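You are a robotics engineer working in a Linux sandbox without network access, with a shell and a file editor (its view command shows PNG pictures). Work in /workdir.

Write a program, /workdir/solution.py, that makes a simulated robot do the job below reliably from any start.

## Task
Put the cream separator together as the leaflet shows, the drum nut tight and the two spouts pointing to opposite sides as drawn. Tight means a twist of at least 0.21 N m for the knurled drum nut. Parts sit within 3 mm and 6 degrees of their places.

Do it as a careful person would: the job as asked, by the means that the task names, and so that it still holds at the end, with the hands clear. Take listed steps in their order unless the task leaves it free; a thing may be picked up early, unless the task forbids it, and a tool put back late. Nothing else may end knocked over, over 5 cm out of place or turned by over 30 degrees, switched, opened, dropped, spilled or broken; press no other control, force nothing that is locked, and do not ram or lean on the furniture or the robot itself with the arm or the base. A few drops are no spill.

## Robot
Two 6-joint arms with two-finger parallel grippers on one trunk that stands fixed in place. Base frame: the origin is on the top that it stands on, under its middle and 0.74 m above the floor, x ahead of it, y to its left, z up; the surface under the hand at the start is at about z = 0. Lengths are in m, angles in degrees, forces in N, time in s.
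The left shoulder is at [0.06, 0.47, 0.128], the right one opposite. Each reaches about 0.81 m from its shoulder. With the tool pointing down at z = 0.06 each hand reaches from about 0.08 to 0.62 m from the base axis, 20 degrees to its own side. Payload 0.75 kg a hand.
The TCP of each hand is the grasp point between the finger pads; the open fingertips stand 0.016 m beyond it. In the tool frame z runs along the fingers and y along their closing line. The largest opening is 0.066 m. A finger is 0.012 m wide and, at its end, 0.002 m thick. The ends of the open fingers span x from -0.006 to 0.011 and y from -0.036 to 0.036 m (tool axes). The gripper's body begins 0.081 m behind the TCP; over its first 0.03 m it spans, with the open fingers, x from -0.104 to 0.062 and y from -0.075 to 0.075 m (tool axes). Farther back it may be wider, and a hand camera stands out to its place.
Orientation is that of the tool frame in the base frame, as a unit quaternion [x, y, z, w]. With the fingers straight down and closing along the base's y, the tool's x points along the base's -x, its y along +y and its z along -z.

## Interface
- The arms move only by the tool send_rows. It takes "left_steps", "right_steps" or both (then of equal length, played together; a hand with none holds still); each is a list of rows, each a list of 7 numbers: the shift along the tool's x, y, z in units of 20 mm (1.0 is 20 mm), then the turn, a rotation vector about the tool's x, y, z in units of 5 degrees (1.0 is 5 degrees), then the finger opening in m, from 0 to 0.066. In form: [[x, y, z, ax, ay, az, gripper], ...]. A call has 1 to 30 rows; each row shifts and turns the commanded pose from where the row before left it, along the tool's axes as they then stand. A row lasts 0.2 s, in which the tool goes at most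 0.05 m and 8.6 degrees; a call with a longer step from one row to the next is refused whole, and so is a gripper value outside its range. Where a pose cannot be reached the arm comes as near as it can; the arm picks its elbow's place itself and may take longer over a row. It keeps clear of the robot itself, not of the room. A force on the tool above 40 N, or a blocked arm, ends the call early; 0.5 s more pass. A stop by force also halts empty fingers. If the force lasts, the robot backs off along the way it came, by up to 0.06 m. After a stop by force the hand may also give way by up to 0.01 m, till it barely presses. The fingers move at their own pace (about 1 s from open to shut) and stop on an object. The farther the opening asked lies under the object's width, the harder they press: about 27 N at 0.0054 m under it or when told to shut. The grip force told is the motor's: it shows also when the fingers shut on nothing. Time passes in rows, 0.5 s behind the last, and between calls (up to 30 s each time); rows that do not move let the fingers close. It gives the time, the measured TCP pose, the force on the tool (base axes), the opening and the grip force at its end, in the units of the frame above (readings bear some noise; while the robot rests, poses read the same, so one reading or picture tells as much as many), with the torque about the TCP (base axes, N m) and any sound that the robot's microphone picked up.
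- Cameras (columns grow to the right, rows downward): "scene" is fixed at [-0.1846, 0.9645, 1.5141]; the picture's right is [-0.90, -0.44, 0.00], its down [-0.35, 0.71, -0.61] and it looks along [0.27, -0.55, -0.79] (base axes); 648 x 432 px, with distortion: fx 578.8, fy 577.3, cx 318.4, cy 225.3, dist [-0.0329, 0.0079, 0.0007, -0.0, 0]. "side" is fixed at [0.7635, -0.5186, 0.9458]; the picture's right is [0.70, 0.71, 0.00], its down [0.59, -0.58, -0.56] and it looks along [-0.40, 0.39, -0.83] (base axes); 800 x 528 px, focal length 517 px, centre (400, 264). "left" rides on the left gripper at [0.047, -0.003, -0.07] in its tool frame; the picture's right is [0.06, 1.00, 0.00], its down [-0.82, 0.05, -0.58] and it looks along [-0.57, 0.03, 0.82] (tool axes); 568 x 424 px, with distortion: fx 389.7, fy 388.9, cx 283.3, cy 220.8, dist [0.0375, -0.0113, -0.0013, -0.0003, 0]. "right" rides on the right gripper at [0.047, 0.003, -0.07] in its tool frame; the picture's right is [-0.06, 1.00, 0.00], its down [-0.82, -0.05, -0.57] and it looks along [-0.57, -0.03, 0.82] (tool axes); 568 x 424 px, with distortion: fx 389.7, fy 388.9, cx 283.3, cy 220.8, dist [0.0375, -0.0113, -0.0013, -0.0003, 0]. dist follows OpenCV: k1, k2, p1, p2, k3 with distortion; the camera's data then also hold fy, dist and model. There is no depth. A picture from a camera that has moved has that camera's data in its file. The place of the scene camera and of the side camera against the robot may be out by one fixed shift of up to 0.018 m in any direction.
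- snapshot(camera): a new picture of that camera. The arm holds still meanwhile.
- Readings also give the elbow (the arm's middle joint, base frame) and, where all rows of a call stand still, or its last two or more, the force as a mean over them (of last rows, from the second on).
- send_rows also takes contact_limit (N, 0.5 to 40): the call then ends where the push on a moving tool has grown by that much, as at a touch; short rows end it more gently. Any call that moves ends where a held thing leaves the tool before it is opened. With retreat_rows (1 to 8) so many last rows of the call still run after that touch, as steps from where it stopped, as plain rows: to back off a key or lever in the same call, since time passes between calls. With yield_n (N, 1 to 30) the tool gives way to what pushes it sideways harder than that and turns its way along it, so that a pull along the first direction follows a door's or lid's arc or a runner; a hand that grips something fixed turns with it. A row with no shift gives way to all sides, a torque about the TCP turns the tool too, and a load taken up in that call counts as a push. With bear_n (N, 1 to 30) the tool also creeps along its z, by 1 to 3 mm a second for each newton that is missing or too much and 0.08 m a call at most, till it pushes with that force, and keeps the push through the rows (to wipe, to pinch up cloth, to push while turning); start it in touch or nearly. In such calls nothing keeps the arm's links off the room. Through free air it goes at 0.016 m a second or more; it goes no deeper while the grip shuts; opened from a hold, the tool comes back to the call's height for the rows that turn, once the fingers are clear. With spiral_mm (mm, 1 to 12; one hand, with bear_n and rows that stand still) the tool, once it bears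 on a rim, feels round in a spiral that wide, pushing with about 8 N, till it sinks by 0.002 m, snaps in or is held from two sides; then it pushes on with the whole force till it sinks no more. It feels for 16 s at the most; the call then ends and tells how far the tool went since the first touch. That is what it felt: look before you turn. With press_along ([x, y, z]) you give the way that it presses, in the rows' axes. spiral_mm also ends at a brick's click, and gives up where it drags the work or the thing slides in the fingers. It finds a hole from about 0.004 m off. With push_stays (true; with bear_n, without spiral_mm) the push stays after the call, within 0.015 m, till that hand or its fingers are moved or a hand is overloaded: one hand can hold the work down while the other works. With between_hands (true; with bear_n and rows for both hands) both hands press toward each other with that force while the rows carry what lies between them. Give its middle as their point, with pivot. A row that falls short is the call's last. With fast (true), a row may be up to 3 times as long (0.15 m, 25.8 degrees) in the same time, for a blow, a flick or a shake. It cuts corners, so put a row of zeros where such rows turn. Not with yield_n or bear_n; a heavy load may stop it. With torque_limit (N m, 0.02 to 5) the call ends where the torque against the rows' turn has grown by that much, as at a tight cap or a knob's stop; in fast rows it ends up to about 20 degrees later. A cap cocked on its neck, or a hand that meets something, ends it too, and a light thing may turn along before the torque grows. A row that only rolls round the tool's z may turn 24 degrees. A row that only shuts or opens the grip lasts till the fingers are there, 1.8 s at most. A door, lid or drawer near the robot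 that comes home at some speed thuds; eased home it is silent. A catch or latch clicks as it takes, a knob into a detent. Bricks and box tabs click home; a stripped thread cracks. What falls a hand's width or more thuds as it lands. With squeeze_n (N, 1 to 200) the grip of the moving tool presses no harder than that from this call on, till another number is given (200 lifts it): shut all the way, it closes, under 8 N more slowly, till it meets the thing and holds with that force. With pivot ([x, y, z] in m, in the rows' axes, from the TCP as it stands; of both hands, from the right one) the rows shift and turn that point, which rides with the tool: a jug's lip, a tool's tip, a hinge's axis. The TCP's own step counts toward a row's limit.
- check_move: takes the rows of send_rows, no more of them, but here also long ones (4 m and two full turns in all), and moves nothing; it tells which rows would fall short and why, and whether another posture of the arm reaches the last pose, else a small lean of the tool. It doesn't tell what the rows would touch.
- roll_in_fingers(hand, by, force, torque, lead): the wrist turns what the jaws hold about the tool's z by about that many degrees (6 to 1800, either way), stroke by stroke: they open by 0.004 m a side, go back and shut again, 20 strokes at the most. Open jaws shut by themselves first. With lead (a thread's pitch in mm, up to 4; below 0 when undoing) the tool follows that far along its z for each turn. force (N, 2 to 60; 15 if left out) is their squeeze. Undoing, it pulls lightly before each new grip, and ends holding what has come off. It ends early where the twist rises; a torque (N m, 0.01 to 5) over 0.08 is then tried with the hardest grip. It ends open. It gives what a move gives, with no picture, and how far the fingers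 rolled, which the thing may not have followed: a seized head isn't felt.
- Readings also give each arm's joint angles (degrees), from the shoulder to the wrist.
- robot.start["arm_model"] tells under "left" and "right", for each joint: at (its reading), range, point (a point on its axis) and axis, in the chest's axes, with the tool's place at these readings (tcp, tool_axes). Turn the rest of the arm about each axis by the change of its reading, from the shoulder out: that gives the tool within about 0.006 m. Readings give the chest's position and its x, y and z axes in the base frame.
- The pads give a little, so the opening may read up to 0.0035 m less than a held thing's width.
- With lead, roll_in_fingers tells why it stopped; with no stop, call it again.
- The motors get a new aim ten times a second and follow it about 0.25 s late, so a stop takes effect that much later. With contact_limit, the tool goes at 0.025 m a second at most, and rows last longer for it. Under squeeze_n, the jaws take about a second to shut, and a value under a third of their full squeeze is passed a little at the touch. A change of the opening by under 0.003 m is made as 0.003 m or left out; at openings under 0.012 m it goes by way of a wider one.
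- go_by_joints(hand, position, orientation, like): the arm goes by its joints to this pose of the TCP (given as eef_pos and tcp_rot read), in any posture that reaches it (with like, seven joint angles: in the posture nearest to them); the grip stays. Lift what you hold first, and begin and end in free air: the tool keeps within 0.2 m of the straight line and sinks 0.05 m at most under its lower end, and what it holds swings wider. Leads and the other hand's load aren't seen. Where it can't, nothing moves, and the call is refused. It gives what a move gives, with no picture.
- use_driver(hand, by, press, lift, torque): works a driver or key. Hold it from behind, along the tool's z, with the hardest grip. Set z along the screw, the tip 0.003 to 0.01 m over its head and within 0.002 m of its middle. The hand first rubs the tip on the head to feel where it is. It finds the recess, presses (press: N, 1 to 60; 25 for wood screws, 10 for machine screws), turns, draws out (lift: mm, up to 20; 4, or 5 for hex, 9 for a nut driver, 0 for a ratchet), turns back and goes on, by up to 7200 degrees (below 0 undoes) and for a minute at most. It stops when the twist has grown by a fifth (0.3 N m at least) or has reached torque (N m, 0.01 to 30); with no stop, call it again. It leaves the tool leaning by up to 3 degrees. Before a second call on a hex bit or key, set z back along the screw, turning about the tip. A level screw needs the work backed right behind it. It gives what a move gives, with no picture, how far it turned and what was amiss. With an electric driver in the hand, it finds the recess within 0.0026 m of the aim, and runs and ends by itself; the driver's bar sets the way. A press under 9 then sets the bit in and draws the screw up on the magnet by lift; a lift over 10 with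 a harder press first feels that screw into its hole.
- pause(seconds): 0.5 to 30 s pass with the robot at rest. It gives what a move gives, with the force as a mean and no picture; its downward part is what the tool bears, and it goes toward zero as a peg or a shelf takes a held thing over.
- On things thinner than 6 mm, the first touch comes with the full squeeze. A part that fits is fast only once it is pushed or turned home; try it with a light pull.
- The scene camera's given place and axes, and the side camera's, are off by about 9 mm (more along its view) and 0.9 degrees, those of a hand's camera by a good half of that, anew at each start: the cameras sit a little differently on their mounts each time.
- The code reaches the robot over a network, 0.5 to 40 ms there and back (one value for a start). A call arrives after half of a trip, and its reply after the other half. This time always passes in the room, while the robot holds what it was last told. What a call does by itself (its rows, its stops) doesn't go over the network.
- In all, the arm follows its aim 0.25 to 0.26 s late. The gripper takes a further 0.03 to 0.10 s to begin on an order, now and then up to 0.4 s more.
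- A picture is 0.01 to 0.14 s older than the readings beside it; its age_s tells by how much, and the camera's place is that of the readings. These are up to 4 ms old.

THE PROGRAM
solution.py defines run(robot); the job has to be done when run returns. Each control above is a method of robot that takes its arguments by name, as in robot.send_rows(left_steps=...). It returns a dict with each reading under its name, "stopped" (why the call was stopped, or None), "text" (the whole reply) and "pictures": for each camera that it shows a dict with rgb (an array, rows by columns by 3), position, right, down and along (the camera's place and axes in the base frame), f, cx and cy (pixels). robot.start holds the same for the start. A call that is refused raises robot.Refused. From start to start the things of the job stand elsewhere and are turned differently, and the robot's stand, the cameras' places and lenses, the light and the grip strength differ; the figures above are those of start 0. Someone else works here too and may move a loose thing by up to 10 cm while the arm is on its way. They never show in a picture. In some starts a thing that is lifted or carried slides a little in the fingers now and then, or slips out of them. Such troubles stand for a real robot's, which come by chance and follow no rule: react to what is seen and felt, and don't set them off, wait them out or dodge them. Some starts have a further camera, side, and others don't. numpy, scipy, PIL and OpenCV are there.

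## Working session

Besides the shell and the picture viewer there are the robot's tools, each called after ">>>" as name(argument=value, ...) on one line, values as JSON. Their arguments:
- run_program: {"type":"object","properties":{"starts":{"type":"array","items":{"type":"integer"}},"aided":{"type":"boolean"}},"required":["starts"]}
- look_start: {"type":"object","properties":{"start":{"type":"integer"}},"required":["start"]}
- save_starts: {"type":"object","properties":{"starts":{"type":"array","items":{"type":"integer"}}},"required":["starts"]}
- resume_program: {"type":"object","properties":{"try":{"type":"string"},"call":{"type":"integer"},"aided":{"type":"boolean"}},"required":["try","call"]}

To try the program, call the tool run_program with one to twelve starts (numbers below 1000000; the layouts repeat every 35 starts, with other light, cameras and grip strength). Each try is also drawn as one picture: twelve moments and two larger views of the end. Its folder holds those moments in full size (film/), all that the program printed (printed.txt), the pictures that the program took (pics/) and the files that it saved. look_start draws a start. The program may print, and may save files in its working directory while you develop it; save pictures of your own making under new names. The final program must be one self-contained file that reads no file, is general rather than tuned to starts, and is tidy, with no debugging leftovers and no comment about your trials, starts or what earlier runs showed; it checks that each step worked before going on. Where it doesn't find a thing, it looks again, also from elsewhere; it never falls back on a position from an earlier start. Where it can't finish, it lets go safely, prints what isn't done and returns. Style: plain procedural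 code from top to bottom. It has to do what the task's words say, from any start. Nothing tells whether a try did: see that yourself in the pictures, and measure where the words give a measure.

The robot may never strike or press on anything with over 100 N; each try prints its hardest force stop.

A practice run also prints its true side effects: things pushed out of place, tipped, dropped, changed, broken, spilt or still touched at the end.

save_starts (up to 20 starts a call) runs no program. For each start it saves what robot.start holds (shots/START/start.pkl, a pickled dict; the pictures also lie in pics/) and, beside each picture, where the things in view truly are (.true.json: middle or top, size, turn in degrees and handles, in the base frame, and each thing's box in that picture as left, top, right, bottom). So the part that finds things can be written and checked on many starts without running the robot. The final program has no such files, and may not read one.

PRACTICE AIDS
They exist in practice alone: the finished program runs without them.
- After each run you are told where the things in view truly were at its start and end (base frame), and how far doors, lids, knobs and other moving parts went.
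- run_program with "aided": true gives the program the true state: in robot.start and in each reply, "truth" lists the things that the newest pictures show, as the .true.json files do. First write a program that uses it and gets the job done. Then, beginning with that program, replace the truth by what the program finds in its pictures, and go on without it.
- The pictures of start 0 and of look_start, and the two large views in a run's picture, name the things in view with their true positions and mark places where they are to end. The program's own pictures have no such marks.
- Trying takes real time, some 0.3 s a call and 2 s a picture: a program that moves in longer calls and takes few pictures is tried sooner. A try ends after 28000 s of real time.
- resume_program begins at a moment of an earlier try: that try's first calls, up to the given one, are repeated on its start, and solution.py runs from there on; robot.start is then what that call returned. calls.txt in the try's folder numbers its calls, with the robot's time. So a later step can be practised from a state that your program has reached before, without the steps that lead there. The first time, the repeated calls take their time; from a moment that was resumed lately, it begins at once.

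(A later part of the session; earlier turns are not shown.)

```bash
cd /workdir; cat src/60_finding.py
```

```text
# ---------------------------------------------------------------------------------------------
# Finding things

TABLE = np.array([[-40.0, -680.0], [760.0, 600.0]])           # where a thing can be reached at all
MIDDLE = np.array([370.0, -30.0, 0.0])                        # where both hands reach well
LOOSE_FIT = spread(8.0, 4 * DEG)


def make_thing(name, pose, state="standing"):
    return Record(name=name, shape=SHAPES[name], pose=pose, state=state, hits=0.0, misses=0, turned=False)


def convincing(view, form, fit, quality=0.55):
    return fit is not None and fit.quality > quality and colour_share(view, form, fit) > 0.55


def merit(fit):
    """Ranks fits that differ in how much of a shape they cover."""
    return fit.quality * np.sqrt(fit.share) * len(fit.pixels) ** 0.15


def upright(pose, form):
    return frame([pose[0, 3], pose[1, 3], form.rest])


def locate(view, form, pose, reach, others=()):
    """Fits a shape that is within reach of this pose. A fit from the pose itself is preferred."""
    widths = (2.5, 2, 1.5, 1.5, 1, 1)
    direct = fit_pose(view, form, pose, others, LOOSE_FIT, widths)
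    if direct and direct.quality > 0.85:
        return direct
    tilts = grid(*[span(min(reach / 6, 6), 3) * DEG] * 2, [0])
    while True:
        shifts = sight_shifts(view, pose, reach, reach)
        pose = ranked_poses(view, form, [moved(pose, spin=tilt) for tilt in tilts], shifts, others)[0]
        if reach < 12:
            break
        reach /= 3
    found = fit_pose(view, form, pose, others, LOOSE_FIT, widths)
    return found if not direct or (found and found.quality > direct.quality + 0.03) else direct


def best_fit(view, form, fit, poses, shifts, others=()):
    """The best of a given fit and of those that begin at these poses and shifts."""
    rivals = [fit_pose(view, form, pose, others, LOOSE_FIT, (4, 4, 3, 2, 1.5, 1.5, 1, 1))
              for pose in ranked_poses(view, form, poses, shifts, others)[:8]]
    return max(filter(None, [fit, *rivals]), key=lambda rival: rival.quality + 0.04 * (rival is fit), default=None)


def red_place(view):
    """Where a view shows a large red patch in the middle of the table, if it does."""
    red = cv2.morphologyEx((colour_maps(view)["red"] & (view.covered == 0)).astype(np.uint8),
                           cv2.MORPH_CLOSE, np.ones((15, 15)))
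    _, _, stats, centres = cv2.connectedComponentsWithStats(red)
    places = pixels_on_level(view, centres[1:], SHAPES["base"].height / 2)
    areas = stats[1:, 4] * (length(places - view.pose[:3, 3]) / view.focal[0]) ** 2
    areas[length(places - MIDDLE) > 230] = 0
    return places[areas.argmax()] * [1, 1, 0] if areas.max(initial=0) > 2500 else None


def sight_base(view, place):
    """Fits the base near this place in a view, which need not be calibrated yet."""
    fit = locate(view, SHAPES["base"], frame(place), 40)
    return fit if convincing(view, SHAPES["base"], fit) and fit.share > 0.7 else None


def sight_known(w, view, target=None):
    """Measures the things that the view should show, and counts for each whether it does."""
    for thing in present(w):
        if (thing.state in ("held", "loose") or length(thing.pose[:3, 3] - view.pose[:3, 3]) > 560
                or sighting_of(view, thing)):
            continue
        others = present(w, thing)
        share = visible_edges(view, thing.shape, thing.pose, others)[2]
        if share < (0.1 if thing is target else 0.25 if thing.state == "seated" else 0.45):
            continue
        reach = doubt(w, view, thing)
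        fit = locate(view, thing.shape, thing.pose, reach, others)
        if (convincing(view, thing.shape, fit, 0.45 if thing is target else 0.55)
                and length((fit.pose - thing.pose)[:2, 3]) < 4 + 2 * reach):
            add_sighting(view, thing, fit)
            thing.hits, thing.misses = thing.hits + fit.quality * fit.share, 0
        elif share > 0.8:
            thing.misses += 1


def sighting_of(view, thing):
    return next((sighting for sighting in view.sightings if sighting.thing is thing), None)


def candidates(view, form, free, stances):
    """The poses at which a shape lies best on the view's edges, the best first. Each is one of
    these stances, shifted over the table."""
    middles, eye, found = [carry(stance, Z * form.height / 2) for stance in stances], view.pose[:3, 3], []
    level, wanted = np.mean(middles, 0)[2], free & (direction_maps(view).max(0) > 70)
    for pixel in grid(np.arange(36, view.size[0] + 26, 71), np.arange(36, view.size[1] + 26, 71)):
        centre = pixels_on_level(view, pixel[None], level)[0]
        far = length(centre - eye)
        margin = 36 + form.radius * view.focal[0] / far * 0.7
        (left, top), (right, bottom) = np.maximum(pixel - margin, 0).astype(int), (pixel + margin).astype(int)
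        if far > 600 or wanted[top:bottom, left:right].sum() < 25:
            continue
        shifts = pixels_on_level(view, pixel + grid(span(36, 2), span(36, 2)), level) - centre
        for stance, middle in zip(stances, middles):
            pose = moved(stance, (centre - middle) * [1, 1, 0])
            points, tangents = outline(form, local(pose, eye), 5 * far / view.focal[0])
            pick = np.linspace(0, len(points) - 1, 70).astype(int)
            points, tangents = carry(pose, points[pick]), tangents[pick] @ pose[:3, :3].T
            normals = unit(project(view, points + 0.1 * tangents) - project(view, points))[:, ::-1] * [1, -1]
            scores = edge_scores(view, points, normals, shifts)
            for _ in range(2):
                best = scores.argmax()
                found.append((scores[best], moved(pose, shifts[best])))
                scores[length(shifts - shifts[best]) < form.radius] = 0
    return [pose for score, pose in sorted(found, key=lambda entry: -entry[0])
            if score > 0.2 and (pose[:2, 3] > TABLE[0]).all() and (pose[:2, 3] < TABLE[1]).all()]


def apart(form, poses, count, each=1):
    """The first so many of these poses, with no more than some of them at any one place."""
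    kept, places = [], np.zeros((0, 3))
    for pose in poses:
        place = carry(pose, Z * form.height / 2)
        if (length(places - place) < form.radius).sum() < each:
            kept, places = kept + [pose], np.vstack([places, place])
        if len(kept) == count:
            break
    return kept


def unexplained(view, colour):
    """Which pixels have this colour and show neither a finger nor a thing that the view measured."""
    free = (view.covered == 0).astype(np.uint8)
    for sighting in view.sightings:
        points = visible_edges(view, sighting.thing.shape, sighting.thing.pose)[0]
        if len(points) and colour in ("white", "black", sighting.thing.shape.colour):
            hull = cv2.convexHull(project(view, points).astype(np.int32))
            cv2.polylines(cv2.fillConvexPoly(free, hull, 0), [hull], True, 0, 9)
    return (free > 0) & colour_maps(view)[colour]


def overlap(first, second):
    apart = length(first.pose[:2, 3] - second.pose[:2, 3])
    return apart < 0.8 * (first.shape.radius + second.shape.radius)


def sight_new(w, view, names):
    """Looks for things of these kinds in a calibrated view and adds them to the known ones."""
    known, found = present(w), []
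    for name in names:
        form = SHAPES[name]
        poses = candidates(view, form, unexplained(view, form.colour), [frame(Z * form.rest)])
        for pose in apart(form, poses, 12 if name == "disc" else 3):
            thing = make_thing(name, pose)
            if any(overlap(thing, s.thing) and s.thing.hits > 1.5 for s in view.sightings):
                continue
            others = [other for other in known if not overlap(thing, other)]
            fit = locate(view, form, thing.pose, 5, others)
            if (convincing(view, form, fit, 0.6) and fit.share > 0.55 and lean_of(fit.pose) < 7 * DEG
                    and abs(fit.pose[2, 3] - form.rest) < 12):
                thing.pose, thing.hits = upright(fit.pose, form), fit.quality * fit.share
                found.append((merit(fit), thing, fit))
    for _, thing, fit in sorted(found, key=lambda entry: -entry[0]):
        rivals = [other for other in present(w) if other.state != "held" and overlap(thing, other)]
        if all(other.misses and (other.hits < 1.5 or other.name == thing.name) for other in rivals):
            for other in rivals:
                other.state = "gone"
            w.things.append(thing)
            add_sighting(view, thing, fit)


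def lowest(form, pose):
    """The height of a shape's lowest point."""
    return pose[2, 3] + (form.profile @ [-np.sin(lean_of(pose)), pose[2, 2]]).min()


def shrunk(view, free, scale):
    """A smaller copy of a view, in which only edges on and beside the free pixels count."""
    size = (view.size * scale).astype(int)
    rgb, shown = (cv2.resize(image, size, interpolation=cv2.INTER_AREA) for image in (view.rgb, free.astype(np.uint8)))
    return Record(rgb=rgb, covered=1 - cv2.dilate(shown, np.ones((5, 5))), directions=None, pose=view.pose, size=size,
                  focal=view.focal * size / view.size, centre=(view.centre + 0.5) * size / view.size - 0.5,
                  lens=view.lens)


def fallen_fits(w, view, name):
    """The fits of a part in any posture to what a view shows and no known thing explains."""
    form, stances, fits = SHAPES[name], [], []
    size, free = np.hypot(form.radius, form.height / 2), unexplained(view, form.colour)
    for lean in np.arange(0, 91 if name in ("seal", "nut") else 181, 10) * DEG:
        for way in np.linspace(0, 2 * np.pi, int(36 * np.sin(lean)) + 1, endpoint=False):
            pose = frame(rotation=turn(lean * np.array([np.cos(way), np.sin(way), 0])))
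            stances.append(raised(pose, 3 - lowest(form, pose)))
    small = shrunk(view, free, min(0.07 * view.pose[2, 3] / size, 1))
    poses = (pose for pose in candidates(small, form, small.covered == 0, stances)
             if gaps_to(w.leaflet, np.linspace(carry(pose, Z * form.height / 2), view.pose[:3, 3], 30)).min() > 0)
    for pose in apart(form, poses, 24, 8):
        middle = carry(pose, Z * form.height / 2)
        leans = [turned_about(pose, middle, pose[:3, :3] @ lean) for lean in grid(*[span(6, 3) * DEG] * 2, [0])]
        fit = best_fit(view, form, None, leans, sight_shifts(view, pose, 0.12 * size + 2, 20), present(w))
        fit = fit and locate(view, form, fit.pose, 4, present(w))
        if convincing(view, form, fit, 0.6) and fit.share > 0.45 and -10 < lowest(form, fit.pose) < 50:
            fits.append(fit)
    return sorted(fits, key=lambda fit: -merit(fit))


def mark_scores(w, views, name, poses):
    """How well a thing's marks lie on edges of these views at each of these poses."""
    edges = np.array(MARKS[name], float)
    counts = np.clip(length(edges[:, 1] - edges[:, 0]) / 6, 1, 14).astype(int)
    points = np.vstack([start + (end - start) * ((np.arange(count) + 0.5) / count)[:, None]
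                        for (start, end), count in zip(edges, counts)])
    tangents = np.repeat(unit(edges[:, 1] - edges[:, 0]), counts, axis=0)
    poses = np.array(poses)
    points = np.einsum("pij,nj->pni", poses[:, :3, :3], points) + poses[:, None, :3, 3]
    tangents = np.einsum("pij,nj->pni", poses[:, :3, :3], tangents)
    total, count = np.zeros(len(poses)), np.zeros(len(poses))
    for view in views:
        pixels = project(view, points)
        shown = in_sight(view, pixels) & (local(view.pose, points)[..., 2] > 10)
        if len(poses) < 1000:
            shown[shown] = unhidden(points[shown], view.pose[:3, 3], present(w))
        along = project(view, points[shown] + 0.1 * tangents[shown]) - pixels[shown]
        layers = np.round(np.arctan2(-along[:, 0], along[:, 1]) * 12 / np.pi).astype(int) % 12
        column, row = (pixels[shown] + 0.5).astype(int).T
        scores = np.zeros(shown.shape)
        scores[shown] = direction_maps(view)[layers, row, column] / 255
        if SHAPES[name].colour in ("blue", "yellow"):
            tinted = cv2.dilate(colour_maps(view)[SHAPES[name].colour].astype(np.uint8), np.ones((5, 5)))
            scores[shown] *= tinted[row, column]
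        total, count = total + scores.sum(1), count + shown.sum(1)
    return total / (count + 0.7 * points.shape[1])


def find_yaw(w, thing, views):
    """Turns a thing about its axis to where its marks are seen. Tells whether they are, clearly."""
    yaws = span(45 if thing.name in ("base", "bottom") else 180, 1) * DEG
    scores = mark_scores(w, views, thing.name, [thing.pose @ frame(rotation=turn(yaw * Z)) for yaw in yaws])
    best = yaws[scores.argmax()]
    near = np.abs(wrap(yaws - best)) < 3.5 * DEG
    if scores.max() < max(0.1, 2 * np.median(scores)):
        return False
    yaw = best + np.average(wrap(yaws - best)[near], weights=scores[near] ** 3)
    thing.pose[:3, :3], thing.turned = thing.pose[:3, :3] @ turn(yaw * Z), True
    return True


def find_leaflet(w, views):
    """Finds the leaflet's stand from its foot and side edges."""
    def best(places, count):
        poses = [frame([x, y, 0], turn(yaw * DEG * Z)) for x, y, yaw in places]
        return places[np.argsort(-mark_scores(w, views, "leaflet", poses))[:count]]

    views = [view for view in views if view.pose[0, 2] > 0]
    lines = best(grid(np.arange(480, 760, 2), [0], span(24, 1)), 12)
    places = np.vstack([line + grid([0], span(200, 2), [0]) @ turn(line[2] * DEG * Z).T for line in lines])
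    x, y, yaw = best(places, 1)[0]
    return make_thing("leaflet", frame([x, y, 0], turn(yaw * DEG * Z) @ LEAFLET_LEAN))
```

```bash
cd /workdir; cat src/65_looking.py
```

```text
# ---------------------------------------------------------------------------------------------
# Looking around

CAMERA = np.array([47.0, 0.0, -70.0])                         # in the tool's frame
SIGHT = unit(np.array([-0.42, 0.0, 0.9]))                     # from the camera past the fingertips
CELLS = np.array([cell for cell in grid(np.arange(0, 750, 30), np.arange(-660, 601, 30), [25])
                  if 130 < min(length((cell - shoulder)[:2]) for shoulder in SHOULDER.values()) < 700])


def snapshot(w, arm):
    picture = w.robot.snapshot(camera=arm.hand)["pictures"][arm.hand]
    if arm.mount_quality < 0.9 and arm.width > WIDE - 1:
        find_mount(arm, picture)
    for view in w.views:
        view.light = view.directions = view.colours = None
    w.views.append(hand_view(arm, picture))
    return w.views[-1]


def forget_pictures(w):
    for view in w.views:
        view.rgb = view.light = view.directions = view.colours = view.covered = None


def missing(w):
    """The kinds of things of which not all are known for sure."""
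    names = [step.name for step in STEPS] + ["holder"]
    sure = [thing.name for thing in present(w)
            if thing.state != "standing" or (thing.hits > 1.2 and thing.misses < 2)]
    return [name for name in dict.fromkeys(names) if sure.count(name) < names.count(name)]


def forget(w, thing):
    """Notes that a thing has left its place. What it was laid out on stays behind."""
    if thing.state != "standing" or thing.hits > 1.2:
        w.last_seen[thing.name] = thing.pose[:3, 3] * [1, 1, 0]
        if thing.state == "standing" and thing.shape.rest:
            stand = "seal stand" if thing.name == "seal" else "peg"
            w.fixtures.append(make_thing(stand, frame(w.last_seen[thing.name])))
    thing.state = "gone"


def weed(w):
    """Drops the things that were seen by mistake, or twice, or have turned up elsewhere."""
    standing = [thing for thing in present(w, w.base) if thing.state == "standing"]
    for thing in sorted(standing, key=lambda thing: thing.hits):
        kin = [other for other in present(w, thing) if other.name == thing.name]
        surplus = sum(other.hits > 1.2 and not other.misses for other in kin) >= max(
            sum(step.name == thing.name for step in STEPS), 1)
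        if (thing.misses > 1.1 * thing.hits or (surplus and (thing.misses or thing.hits < 1.2))
                or any(other.state == "standing" and overlap(thing, other) for other in kin)):
            forget(w, thing)


def study(w, view, target=None):
    """Measures all that a view shows, looks in it for what is missing, and calibrates the arm."""
    sight_known(w, view, target)
    calibrate(w)
    weed(w)
    if missing(w):
        sight_new(w, view, missing(w))
        calibrate(w)
    return view


def looking_at(target, axes, distance):
    return frame(target - axes @ (CAMERA + distance * SIGHT), axes)


def bearing_of(arm, place):
    offset = place - SHOULDER[arm.hand]
    return np.arctan2(offset[1], offset[0])


def view_from(w, arm, pose):
    """The view that the open hand would have at this pose; None if it cannot get there."""
    q = joints_for(arm, pose)
    if q is None or joint_room(arm, q) < 3 * DEG or room(w, arm, [q], hand_points(WIDE))[0] < 18:
        return None
    return Record(**vars(arm.blank), pose=pose @ arm.mount, q=q, arm=arm, tool=pose)


def look_from(w, place):
    """Takes a picture from a place that view_from gave; None if the hand does not get there."""
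    try:
        take_turn(w, place.arm).opening = WIDE
        travel(w, place.arm, place.tool)
    except Mishap:
        return None
    return snapshot(w, place.arm)


def look_closely(w, arm, thing, yaw, tilt, level=0.5, back=0.0):
    """Takes a picture of a thing from close by, with the hand turned about like this if it can be.
    The camera aims at this share of the thing's height and stands so much farther back."""
    form, best = thing.shape, (np.inf, None)
    target = carry(thing.pose, Z * form.height * level)
    near = 125 + 1.2 * form.radius + 0.45 * form.height + back
    options = grid(span(180, 30) * DEG, np.arange(-12, 61, 12) * DEG, (0, 40, 100))
    costs = np.abs(options - [0, tilt, 0]) @ [1 / (30 * DEG), 1 / (16 * DEG), 1 / 40]
    for cost, (swing, lean, farther) in sorted(zip(costs, options), key=lambda entry: entry[0]):
        if cost >= best[0]:
            break
        view = view_from(w, arm, looking_at(target, pointing(yaw + swing, lean), near + farther))
        if view:
            share = visible_edges(view, form, thing.pose, present(w, thing))[2]
            best = min(best, (cost + 12 * max(0.8 - share, 0), view.tool), key=lambda entry: entry[0])
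    if best[1] is None:
        raise Mishap(f"the {thing.name} cannot be looked at")
    arm.opening = WIDE
    travel(w, arm, best[1])
    return snapshot(w, arm)


def coverage(w, view):
    """How well a view shows each cell of the table, from 0 to 0.9."""
    eye, shown = view.pose[:3, 3], local(view.pose, CELLS)[:, 2] > 0
    for offset in (22 * X, -22 * X, 22 * Y, -22 * Y):
        shown &= in_sight(view, project(view, CELLS + offset))
    shown[shown] = unhidden(CELLS[shown], eye, [thing for thing in present(w) if thing.shape.height > 50])
    return shown * np.clip((600 - length(CELLS - eye)) / 200, 0, 0.9)


def lookouts(w, arm):
    """Views of the table from all over an arm's reach."""
    inward, views = -np.sign(SHOULDER[arm.hand][1]), []
    for bearing, yaw in grid(np.arange(-45, 91, 15) * inward, (-45, 0, 45)) * DEG:
        for reach, height, tilt in ((190, 220, -22), (260, 250, -12), (350, 260, -8), (440, 240, -6),
                                    (480, 230, 2), (360, 340, 0)):
            view = view_from(w, arm, around_shoulder(arm, bearing, reach, height, yaw, tilt * DEG))
            if view:
                view.shown = coverage(w, view)
                views.append(view)
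    return views


def search(w, found, unseen, limit):
    """Looks over the table, first where most is unseen, until found is true of a view."""
    places = [view for arm in w.arms.values() for view in lookouts(w, arm)]

    def worth(place):
        way = np.abs(place.q - true_joints(place.arm)).max() / (40 * DEG)
        return place.shown @ unseen / (3 + way + 4 * (place.arm is not w.working))

    for _ in range(min(limit, len(places))):
        view = look_from(w, places.pop(int(np.argmax([worth(place) for place in places]))))
        if view and found(study(w, view)):
            return
        unseen = unseen * (1 - coverage(w, view)) if view else unseen
        for thing in present(w):
            if thing.state == "standing" and thing.hits <= 1.2 and not thing.misses:
                unseen[length((CELLS - thing.pose[:3, 3])[:, :2]).argmin()] += 4


def sight_fallen(w, view, name):
    """Looks in a view for a part that lies anyhow, and makes sure of it from another side."""
    form, fits = SHAPES[name], fallen_fits(w, view, name)
    if not fits:
        return
    thing, scored = make_thing(name, fits[0].pose, "loose"), []
    offset = thing.pose[:3, 3] - view.pose[:3, 3]
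    yaw = np.arctan2(offset[1], offset[0])
    yaw += 50 * DEG * np.sign(wrap(bearing_of(view.arm, thing.pose[:3, 3]) - yaw))
    try:
        second = study(w, look_closely(w, view.arm, thing, yaw, 0, back=20))
    except Mishap:
        return
    for fit in fits:
        again = locate(second, form, fit.pose, 11, present(w))
        if (convincing(second, form, again, 0.6) and again.share > 0.45 and again.pose[:3, 2] @ fit.pose[:3, 2] > 0.99
                and length((again.pose - fit.pose)[:3, 3]) < 12):
            scored.append((merit(fit) + merit(again), again.pose))
    if scored and name in missing(w):
        thing.pose = max(scored, key=lambda entry: entry[0])[1]
        if not any(length((other.pose - thing.pose)[:3, 3]) < 8 for other in present(w)):
            w.things.append(thing)


def find_again(w, name, limit):
    """Searches for a part that has fallen or was moved, first around where it was last."""
    def found(view):
        if name in missing(w):
            sight_fallen(w, view, name)
        return name not in missing(w)

    way = length((CELLS - w.last_seen.get(name, MIDDLE))[:, :2])
    search(w, found, 0.02 + np.exp(-(way / 110) ** 2), limit)


def find_base(w, arm, guess):
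    """Looks at the base from three sides, which gives the arm its first calibration."""
    seen = []
    for attempt, (swing, tilt) in enumerate(np.array([(0, 22), (48, 6), (-48, 6)] * 6) * DEG):
        if w.base:
            guess = w.base.pose[:3, 3]
        elif guess is None:
            guess = MIDDLE + [-40 * (attempt // 6), 120 * np.sin(2 * attempt), 0]
        place = view_from(w, arm, looking_at(guess + 40 * Z, pointing(bearing_of(arm, guess) + swing, tilt), 255))
        view = place and len(seen) < 3 and look_from(w, place)
        guess = red_place(view) if view else guess
        fit = view and guess is not None and sight_base(view, guess)
        if fit:
            if w.base is None:
                w.base = make_thing("base", upright(fit.pose, SHAPES["base"]), "seated")
                w.things.append(w.base)
            add_sighting(view, w.base, fit)
            calibrate(w, 3)
            seen.append(view)
    if len(seen) < 2:
        raise Mishap(f"the {arm.hand} hand does not find the base")
    for view in seen:
        study(w, view)


def survey(w):
    """Calibrates both arms and finds the base, the leaflet and the parts."""
    for arm in w.arms.values():
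        travel(w, arm, around_shoulder(arm, arm.read[0], 260, 260))
        park(w, arm)
    guess = red_place(make_view(w.robot.snapshot(camera="scene")["pictures"]["scene"]))
    for arm in w.arms.values():
        find_base(w, arm, guess)
    unseen = np.prod([1 - coverage(w, view) for view in w.views], axis=0)
    search(w, lambda view: not set(missing(w)) - {"holder"}, unseen, 24)
    for thing in present(w):
        if thing.name in MARKS and thing.name != "bottom":
            find_yaw(w, thing, [view for view in w.views if sighting_of(view, thing)])
    w.leaflet, w.floor = find_leaflet(w, w.views), 0.0
    w.fixtures.append(w.leaflet)
    forget_pictures(w)
```

```bash
cd /workdir; sed -n 1,380p src/70_handling.py
```

```text
# ---------------------------------------------------------------------------------------------
# Handling the parts

def part(name, mate, seat, entry, tips, width, opening, squeeze, wall=0.0, drop=0.0, yaw=None, stroke=0.0,
         feel=False):
    """A step of the leaflet. The part is centred on its mate and ends at the height seat; entry
    above that it begins to be guided, and drop above that it is let go. The fingertips take it
    at the height tips of the part: across its middle, or by its wall at this radius. It ends
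    turned by yaw against the base, and the hand has to be able to turn it by stroke there.
    With feel, its mate stands firmly enough to feel on it for the way in."""
    return Record(**locals())


STEPS = [
    part("bottom", "base", 67, 13, tips=50, width=14, opening=40, squeeze=200, stroke=90 * DEG, feel=True),
    part("seal", "bottom", 88, 3.5, tips=2.5, width=3.7, opening=16, squeeze=8, wall=28.1, drop=4.8),
    part("distributor", "bottom", 91, 76, tips=44, width=20.2, opening=44, squeeze=20, feel=True),
    *[part("disc", "distributor", 95 + 3.5 * k, 37.5 - 3.5 * k, tips=-5.5, width=51, opening=64, squeeze=14,
           drop=8.5 - 0.2 * k, feel=True) for k in range(8)],
    part("top disc", "distributor", 123, 9, tips=17, width=27.6, opening=46, squeeze=20, feel=True),
    part("hood", "bottom", 92, 18, tips=56, width=36.2, opening=54, squeeze=25, feel=True),
    part("nut", "hood", 154.4, 12.6, tips=6, width=32, opening=48, squeeze=200, drop=8.6, stroke=100 * DEG),
    part("skim spout", "base", 65, 7, tips=57.5, width=7.6, opening=24, squeeze=200, wall=47.3, yaw=90 * DEG),
    part("cream spout", "skim spout", 125, 7, tips=43.5, width=7.6, opening=24, squeeze=200, wall=47.3,
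         yaw=-90 * DEG),
    part("chamber", "cream spout", 171, 7, tips=22, width=4.2, opening=22, squeeze=200, wall=49),
    part("float", "chamber", 183, 8, tips=15, width=16, opening=34, squeeze=15),
    part("bowl", "chamber", 203, 7, tips=48, width=3.7, opening=24, squeeze=200, wall=84.1),
    part("tap", "bowl", 213, 18.5, tips=70, width=22, opening=44, squeeze=200),
]
TIGHT = 0.21                           # N m
WRIST_FRICTION = 0.05                  # N m, which the twist's reading has on top
PITCH = 1.5
CLEAR = 14.0                           # how much higher the fingers leave a part than they come to it


def mate_of(w, step):
    return next(thing for thing in [w.base] + w.stack if thing.name == step.mate)


def seat_of(w, step, yaw, height=0.0):
    """The pose of a part at this height above its place."""
    return frame([*mate_of(w, step).pose[:2, 3], step.seat + height], turn(yaw * Z))


def hover_height(w, step):
    """How far above its place a part is clear of the machine."""
    reach = SHAPES[step.name].radius + 10
    top = max(thing.pose[2, 3] + z for thing in [w.base] + w.stack for r, z in thing.shape.profile if r < reach)
    return max(top - step.seat, step.entry) + 22


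def grip_on(step, yaw, tilt, side):
    """The tool's pose in the frame of the part. Tilted fingers meet it a little behind their
    tips. On the seal the hand leans outward, to clear the drum's stem."""
    axes = turn(-5 * DEG * side * (step.name == "seal") * X) @ pointing(0, tilt)
    tips = np.array([(6 if step.wall else 3) * np.sin(tilt), side * step.wall, step.tips])
    return frame(rotation=turn(yaw * Z)) @ frame(tips - axes @ TIPS, axes)


def rise_of(step, thing=None):
    """From how far above the fingers come down on a part."""
    aslant = 0.0 if thing is None else np.sin(lean_of(thing.pose))
    return SHAPES[step.name].height - step.tips + 10 + 20 * aslant


def shortfall(step, thing):
    """By how much what a part lies on keeps the fingertips from going as low as they should."""
    ground = lowest(thing.shape, thing.pose)
    return max(ground - carry(thing.pose, Z * step.tips)[2], 0) if ground < 10 else 0.0


def strain(arm, poses):
    """A cost for how near these poses are to the arm's limits."""
    path = [joints_for(arm, pose) for pose in poses]
    if any(q is None or joint_room(arm, q) < 4 * DEG for q in path):
        return np.inf
    _, _, elbow, roll, bend, spin = np.array(path).T / DEG
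    return np.max(np.maximum(52 - elbow, 0) ** 2 / 100 + np.maximum(28 - bend, 0) ** 2 / 100
                  + (roll / 70) ** 2 + (spin / 120) ** 2)


def crowding(w, arm, poses, openings, *but):
    """A cost for how near the hand comes to things at these poses and openings."""
    cloud = np.vstack([hand_points(opening, False) for opening in openings])
    gap = room(w, arm, [joints_for(arm, pose) for pose in poses], cloud, *but).min()
    return (16 / gap) ** 2 if gap > 2 else np.inf


def taking(arm, step, thing, yaw, tilt, side):
    """A way to take a part. It costs more the more the hand leans, above all along its closing line."""
    grip = grip_on(step, yaw, tilt, side)
    poses = [raised(thing.pose @ grip, shortfall(step, thing) + height)
             for height in (0, max(rise_of(step, thing), 35))]
    lean, slope = np.pi - lean_of(poses[0]), poses[0][2, 1]
    cost = strain(arm, poses) + (lean / (34 * DEG)) ** 2 + (tilt / (34 * DEG)) ** 2 + (slope / 0.1) ** 2
    return Record(arm=arm, yaw=yaw, tilt=tilt, grip=grip, poses=poses, cost=cost, crowding=None)


def placing(w, arm, step, yaw, tilt, side):
    """A way to put a part in its place."""
    hover = max(hover_height(w, step), step.drop + rise_of(step) + CLEAR)
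    poses = [seat_of(w, step, swing, height) @ grip_on(step, yaw, tilt, side)
             for swing in {-step.stroke / 2, 0, step.stroke / 2} for height in (step.drop, hover)]
    return Record(yaw=yaw, poses=poses, cost=strain(arm, poses), crowding=None)


def cheapest_plan(w, step, thing, options):
    """A plan from the best of these pairs of a way to take a part and a way to place it, if any."""
    best = (np.inf, None, None)
    for cost, pick, place in sorted([(pick.cost + place.cost + 0.5 * (pick.arm is not w.working), pick, place)
                                     for pick, place in options], key=lambda option: option[0]):
        if cost >= best[0]:
            break
        if pick.crowding is None:
            fingers = carry(pick.poses[0], hand_points(step.opening, False))
            own = gaps_to(thing, np.vstack([fingers, fingers + 10 * Z])).min()
            pick.crowding = crowding(w, pick.arm, pick.poses, (step.opening, step.width), thing) if own > 1 else np.inf
        if place.crowding is None:
            place.crowding = crowding(w, pick.arm, place.poses, [step.width + 9], thing)
        best = min(best, (cost + pick.crowding + place.crowding, pick, place), key=lambda option: option[0])
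    cost, pick, place = best
    return pick and Record(step=step, thing=thing, arm=pick.arm, tilt=pick.tilt, grip=pick.grip, cost=cost, tries=0,
                           aside=not place.poses, place_yaw=place.yaw, seat_yaw=place.yaw - pick.yaw)


def plan_step(w, step, thing):
    """The hand and the grip that suit both taking a part and putting it in its place."""
    options = []
    for arm in w.arms.values():
        yaws = bearing_of(arm, w.base.pose[:3, 3]) + span(70, 10) * DEG
        for tilt, side in grid(np.arange(0, 50, 7) * DEG, (-1, 1) if step.wall else [0]):
            places = [placing(w, arm, step, yaw, tilt, side) for yaw in yaws]
            if step.yaw is None:
                picks = [taking(arm, step, thing, yaw, tilt, side)
                         for yaw in span(180, 90 if thing.turned else 15) * DEG]
                options += [(pick, place) for pick in picks for place in places]
            else:
                options += [(taking(arm, step, thing, place.yaw - step.yaw - yaw_of(w.base.pose), tilt, side), place)
                            for place in places]
    return None if shortfall(step, thing) > 2.5 else cheapest_plan(w, step, thing, options)


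def plan_aside(w, thing):
    """The hand and the grip that suit taking a part to another spot, if possible so as to stand it up."""
    step, options = next(step for step in STEPS if step.name == thing.name), []
    for tilt, side in grid(span(91, 7) * DEG, (-1, 1) if step.wall else [0]):
        over_table = carry(grip_on(step, 0, tilt, side), hand_points(0, False))[:, 2].min() + thing.shape.rest
        anywhere = Record(yaw=0.0, poses=[], cost=20.0 * (over_table < 8 or abs(tilt) > 65 * DEG), crowding=0.0)
        options += [(taking(arm, step, thing, yaw, tilt, side), anywhere)
                    for arm in w.arms.values() for yaw in span(180, 15) * DEG]
    return cheapest_plan(w, step, thing, options)


def read_yaw(w, thing, view=None):
    """Finds which way a spout points, with further pictures if this one does not show it."""
    if view and find_yaw(w, thing, [view]):
        return
    arm = take_turn(w, min(w.arms.values(), key=lambda arm: length(thing.pose[:3, 3] - SHOULDER[arm.hand])))
    for swing in np.array([0, 60, -60]) * DEG:
        view = study(w, look_closely(w, arm, thing, bearing_of(arm, thing.pose[:3, 3]) + swing, 0, back=90), thing)
        if find_yaw(w, thing, [view]):
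            return
    raise Mishap(f"the channel of the {thing.name} is not seen")


def next_plan(w, step):
    """How to get on with a step: by fetching a part for it, or else by first standing that part, or
    one that is in its way, at another spot."""
    def laid_out():
        return [thing for thing in present(w) if thing.state in ("standing", "loose") and thing.name != "holder"]

    if step.name in missing(w):
        find_again(w, step.name, 3 if any(thing.name == step.name for thing in laid_out()) else 30)
    parts = sorted([thing for thing in laid_out() if thing.name == step.name],
                   key=lambda thing: (thing.state != "loose", thing.misses, -min(thing.hits, 1.5), thing.pose[0, 3]))
    if not parts:
        raise Mishap(f"the {step.name} is not found")
    for thing in parts:
        if step.yaw is not None and not thing.turned:
            read_yaw(w, thing)
        plan = plan_step(w, step, thing) or (thing.state == "loose" and plan_aside(w, thing))
        if plan:
            return plan
    for thing in sorted(laid_out(), key=lambda thing: length((thing.pose - parts[0].pose)[:2, 3]))[1:4]:
        without = Record(**{**vars(w), "things": present(w, thing)})
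        plan = plan_step(without, step, parts[0]) and plan_aside(w, thing)
        if plan:
            return plan
    plan = plan_aside(w, parts[0])
    if not plan:
        raise Mishap(f"the {step.name} is out of reach")
    return plan


def measure_anew(w, view, thing):
    """Studies a close view of a thing. Tells whether the thing is there."""
    sighting = sighting_of(study(w, view, thing), thing)
    if thing.state == "loose":
        fit = locate(view, thing.shape, thing.pose, 5, present(w, thing))
        if convincing(view, thing.shape, fit, 0.45):
            thing.pose = aligned(thing.pose, fit.pose)
        return convincing(view, thing.shape, fit, 0.45)
    if sighting and sighting.trust < 0.3:
        former = make_thing(thing.name, thing.pose.copy(), "gone")
        for other in w.views[:-1]:
            if sighting_of(other, thing):
                sighting_of(other, thing).thing = former
        calibrate(w, 3)
    return sighting is not None


def grip_spread(arm, shift, spin):
    """The covariance of a hold that is unsure by a shift at the fingertips and a turn about them."""
    lever = np.eye(6)
    lever[:3, 3:] = np.cross(np.eye(3), arm.hold[:3, 3] - TIPS).T
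    return lever @ spread(shift, spin) @ lever.T


def gripping(arm, step):
    """Whether the fingers have closed on something as wide as the part."""
    return max(step.width - 4.5, 0.45) < arm.width < step.width + 5


def pick_up(w, plan):
    """Fetches a part by this plan."""
    arm, step, thing, w.plan = take_turn(w, plan.arm), plan.step, plan.thing, plan
    if w.measured is not arm and not plan.aside:
        measure_anew(w, look_closely(w, arm, mate_of(w, step), plan.place_yaw, plan.tilt), mate_of(w, step))
        w.measured = arm
    (x, y, z), yaw = -(thing.pose @ plan.grip)[:3, 0], yaw_of(thing.pose)
    view = look_closely(w, arm, thing, np.arctan2(y, x), max(np.arcsin(z), 0))
    if not measure_anew(w, view, thing):
        forget(w, thing)
        study(w, view)
        raise Mishap(f"the {step.name} is not where it was")
    if step.yaw is not None and find_yaw(w, thing, [view]) and abs(wrap(yaw_of(thing.pose) - yaw)) > 8 * DEG:
        raise Mishap(f"the {step.name} has been turned")
    arm.opening = step.opening
    travel(w, arm, run_up(arm, thing.pose @ plan.grip, TIPS, shortfall(step, thing) + rise_of(step, thing)))
    if not measure_anew(w, snapshot(w, arm), thing):
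        thing.misses += 1
        raise Mishap(f"the {step.name} is not where it was")
    pose = raised(thing.pose @ plan.grip, shortfall(step, thing))
    glide(w, arm, pose, 5)
    if tool_pose(arm)[2, 3] > pose[2, 3] + 7:
        raise Mishap(f"the fingers came down on the {step.name}")
    settle(w, arm, pose, TIPS, 1.0, 1.0 + shortfall(step, thing), 3)
    if shortfall(step, thing) > 2.5:
        press_down(w, arm, rows=5, bear_n=2)
    hold = invert(tool_pose(arm)) @ thing.pose
    set_fingers(w, arm, 0, step.squeeze)
    if not gripping(arm, step):
        raise Mishap(f"the fingers did not get the {step.name}")
    forget(w, thing)
    arm.held = make_thing(step.name, thing.pose.copy(), "held")
    arm.hold = moved(hold, Y * (invert(plan.grip) - hold)[1, 3])
    arm.unsure = grip_spread(arm, 0.6, np.array([3 if step.wall else 1, 1.5, 1]) * DEG)
    w.things.append(arm.held)
    lift(w, arm, step, 28)


def over_machine(w, arm):
    return length((tool_pose(arm) @ arm.hold - w.base.pose)[:2, 3]) < 20


def lift(w, arm, step, height):
    """Lifts the held part straight up; over the machine, until it is clear of it."""
    if over_machine(w, arm):
        height = hover_height(w, step) - height_above(arm, step)
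    rise(w, arm, tool_pose(arm), height)


def measure_hold(w, arm, step, view):
    """Refines how the part sits in the hand, from a view of either hand. Tells whether it shows."""
    thing, tool = arm.held, tool_pose(arm)
    form, expected, others = thing.shape, tool @ arm.hold, present(w, arm.held)
    fit = locate(view, form, expected, 3, others)
    if not convincing(view, form, fit, 0.85):
        sideways = span(8 if step.wall else 0, 4)
        swung = [tool @ turned_about(arm.hold, TIPS, swing) for swing in grid(sideways, span(28, 4), sideways) * DEG]
        fit = best_fit(view, form, fit, swung, sight_shifts(view, expected, 7, 7), others)
    if not convincing(view, form, fit, 0.45):
        return False
    thing.pose, sighting = fit.pose, make_sighting(view, thing, fit)
    study(w, view, None if w.plan.aside else mate_of(w, step))
    camera, weight = invert(tool_pose(arm)) @ view.pose, sighting.weight
    if view.arm is not arm:
        weight = loosened(weight, sighting.pose[:3, 3], 0.5, 0.025)
    seen, axes = camera @ sighting.pose, np.kron(np.eye(2), camera[:3, :3])
    weight = axes @ weight @ axes.T
    gap = np.r_[(seen - arm.hold)[:3, 3], np.cross(arm.hold[:3, 2], seen[:3, 2])]
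    slid = grip_spread(arm, np.array([4, 0.4, 4]), np.array([10, 10, 10] if step.wall else [3, 10, 3]) * DEG)
    for unsure in (arm.unsure + grip_spread(arm, 0.2, 0.3 * DEG), arm.unsure + slid):
        gain = np.linalg.solve(np.eye(6) + weight @ unsure, weight)
        if gap @ gain @ gap < 20:
            break
    change = unsure @ gain @ gap
    arm.hold, arm.unsure = moved(arm.hold, change[:3], change[3:]), unsure - unsure @ gain @ unsure
    thing.pose = tool_pose(arm) @ arm.hold
    return True


def look_from_aside(w, arm, step):
    """Has the other hand look at the held part over its mate. That also shows how the drum
    bottom's square hub is turned."""
    other, thing, hub = other_arm(w, arm), arm.held, step.name == "bottom"
    try:
        for swing in np.array([0, 30, -30] if hub else [0]) * DEG:
            view = look_closely(w, other, thing, bearing_of(other, thing.pose[:3, 3]) + swing, 56 * DEG, 0.1,
                                0 if hub else 70)
            seen, before = measure_hold(w, arm, step, view), yaw_of(thing.pose)
            if seen and hub and find_yaw(w, thing, [view]):
                arm.hold = invert(tool_pose(arm)) @ thing.pose
                square = yaw_of(w.base.pose)
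                turned = w.plan.seat_yaw + yaw_of(thing.pose) - before
                w.plan.seat_yaw = square + np.round((turned - square) / (90 * DEG)) * 90 * DEG
                break
    except Mishap:
        pass
    park(w, other)


def holding_at(w, arm, step, height):
    """The tool's pose that has the held part upright at this height above its place."""
    return seat_of(w, step, w.plan.seat_yaw, height) @ invert(arm.hold)


def height_above(arm, step):
    """How far the held part is above its place."""
    return carry(tool_pose(arm), arm.hold[:3, 3])[2] - step.seat


def count_as_fallen(w, arm, step):
    """The seal hangs aslant in the fingers and is carried so. Takes for its hold the level pose
    that it will fall into about its lowest point."""
    lowest = carry(arm.hold, step.wall * unit(local(arm.hold, TIPS) * [1, 1, 0]))
    arm.hold = turned_about(arm.hold, lowest, np.cross(arm.hold[:3, 2], w.plan.grip[2, :3]))


def hold_at(w, arm, step, pose):
    """Brings the held part to a pose in free air and measures how it sits in the hand."""
    for _ in range(3):
        travel(w, arm, pose @ invert(arm.hold))
        if not measure_hold(w, arm, step, snapshot(w, arm)):
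            raise Mishap(f"the {step.name} is not seen in the hand")
        if step.name == "seal":
            return count_as_fallen(w, arm, step)
        if lean_of(invert(pose) @ arm.held.pose) < 2 * DEG:
            return


def bring(w, arm, step):
    """Brings the held part to just above where it begins to be guided."""
    hover = hover_height(w, step)
    hold_at(w, arm, step, seat_of(w, step, w.plan.seat_yaw, hover))
    if step.name == "bottom" or (w.plan.tries > 1 and step.name != "seal"):
        look_from_aside(w, arm, step)
    over, entry = holding_at(w, arm, step, hover - 3), holding_at(w, arm, step, step.entry + 3)
    start = run_up(arm, entry, arm.hold[:3, 3], 9)
    drive(w, arm, straight_path(arm, tool_pose(arm), over, 5) + straight_path(arm, over, start, 10)
          + straight_path(arm, start, entry, 3.5))
    settle(w, arm, entry, arm.hold[:3, 3], 0.5, 2.0)


def lower(w, arm, start, way):
    """Lowers the arm's aim by so much from this pose."""
    drive(w, arm, straight_path(arm, start, raised(start, -way), 3.5 + way / 12), False)


def press_down(w, arm, rows, **options):
    """Lets the hand sink until it bears lightly on what is under it."""
    send_poses(w, arm, [arm.command] * rows, press_along=(-tool_pose(arm)[2, :3]).tolist(), **options)


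def put_in(w, arm, step):
    """Lowers the part in short stages, so that it does not press hard where it catches, and feels
    for the way in where it does. Tells whether it gets down."""
```

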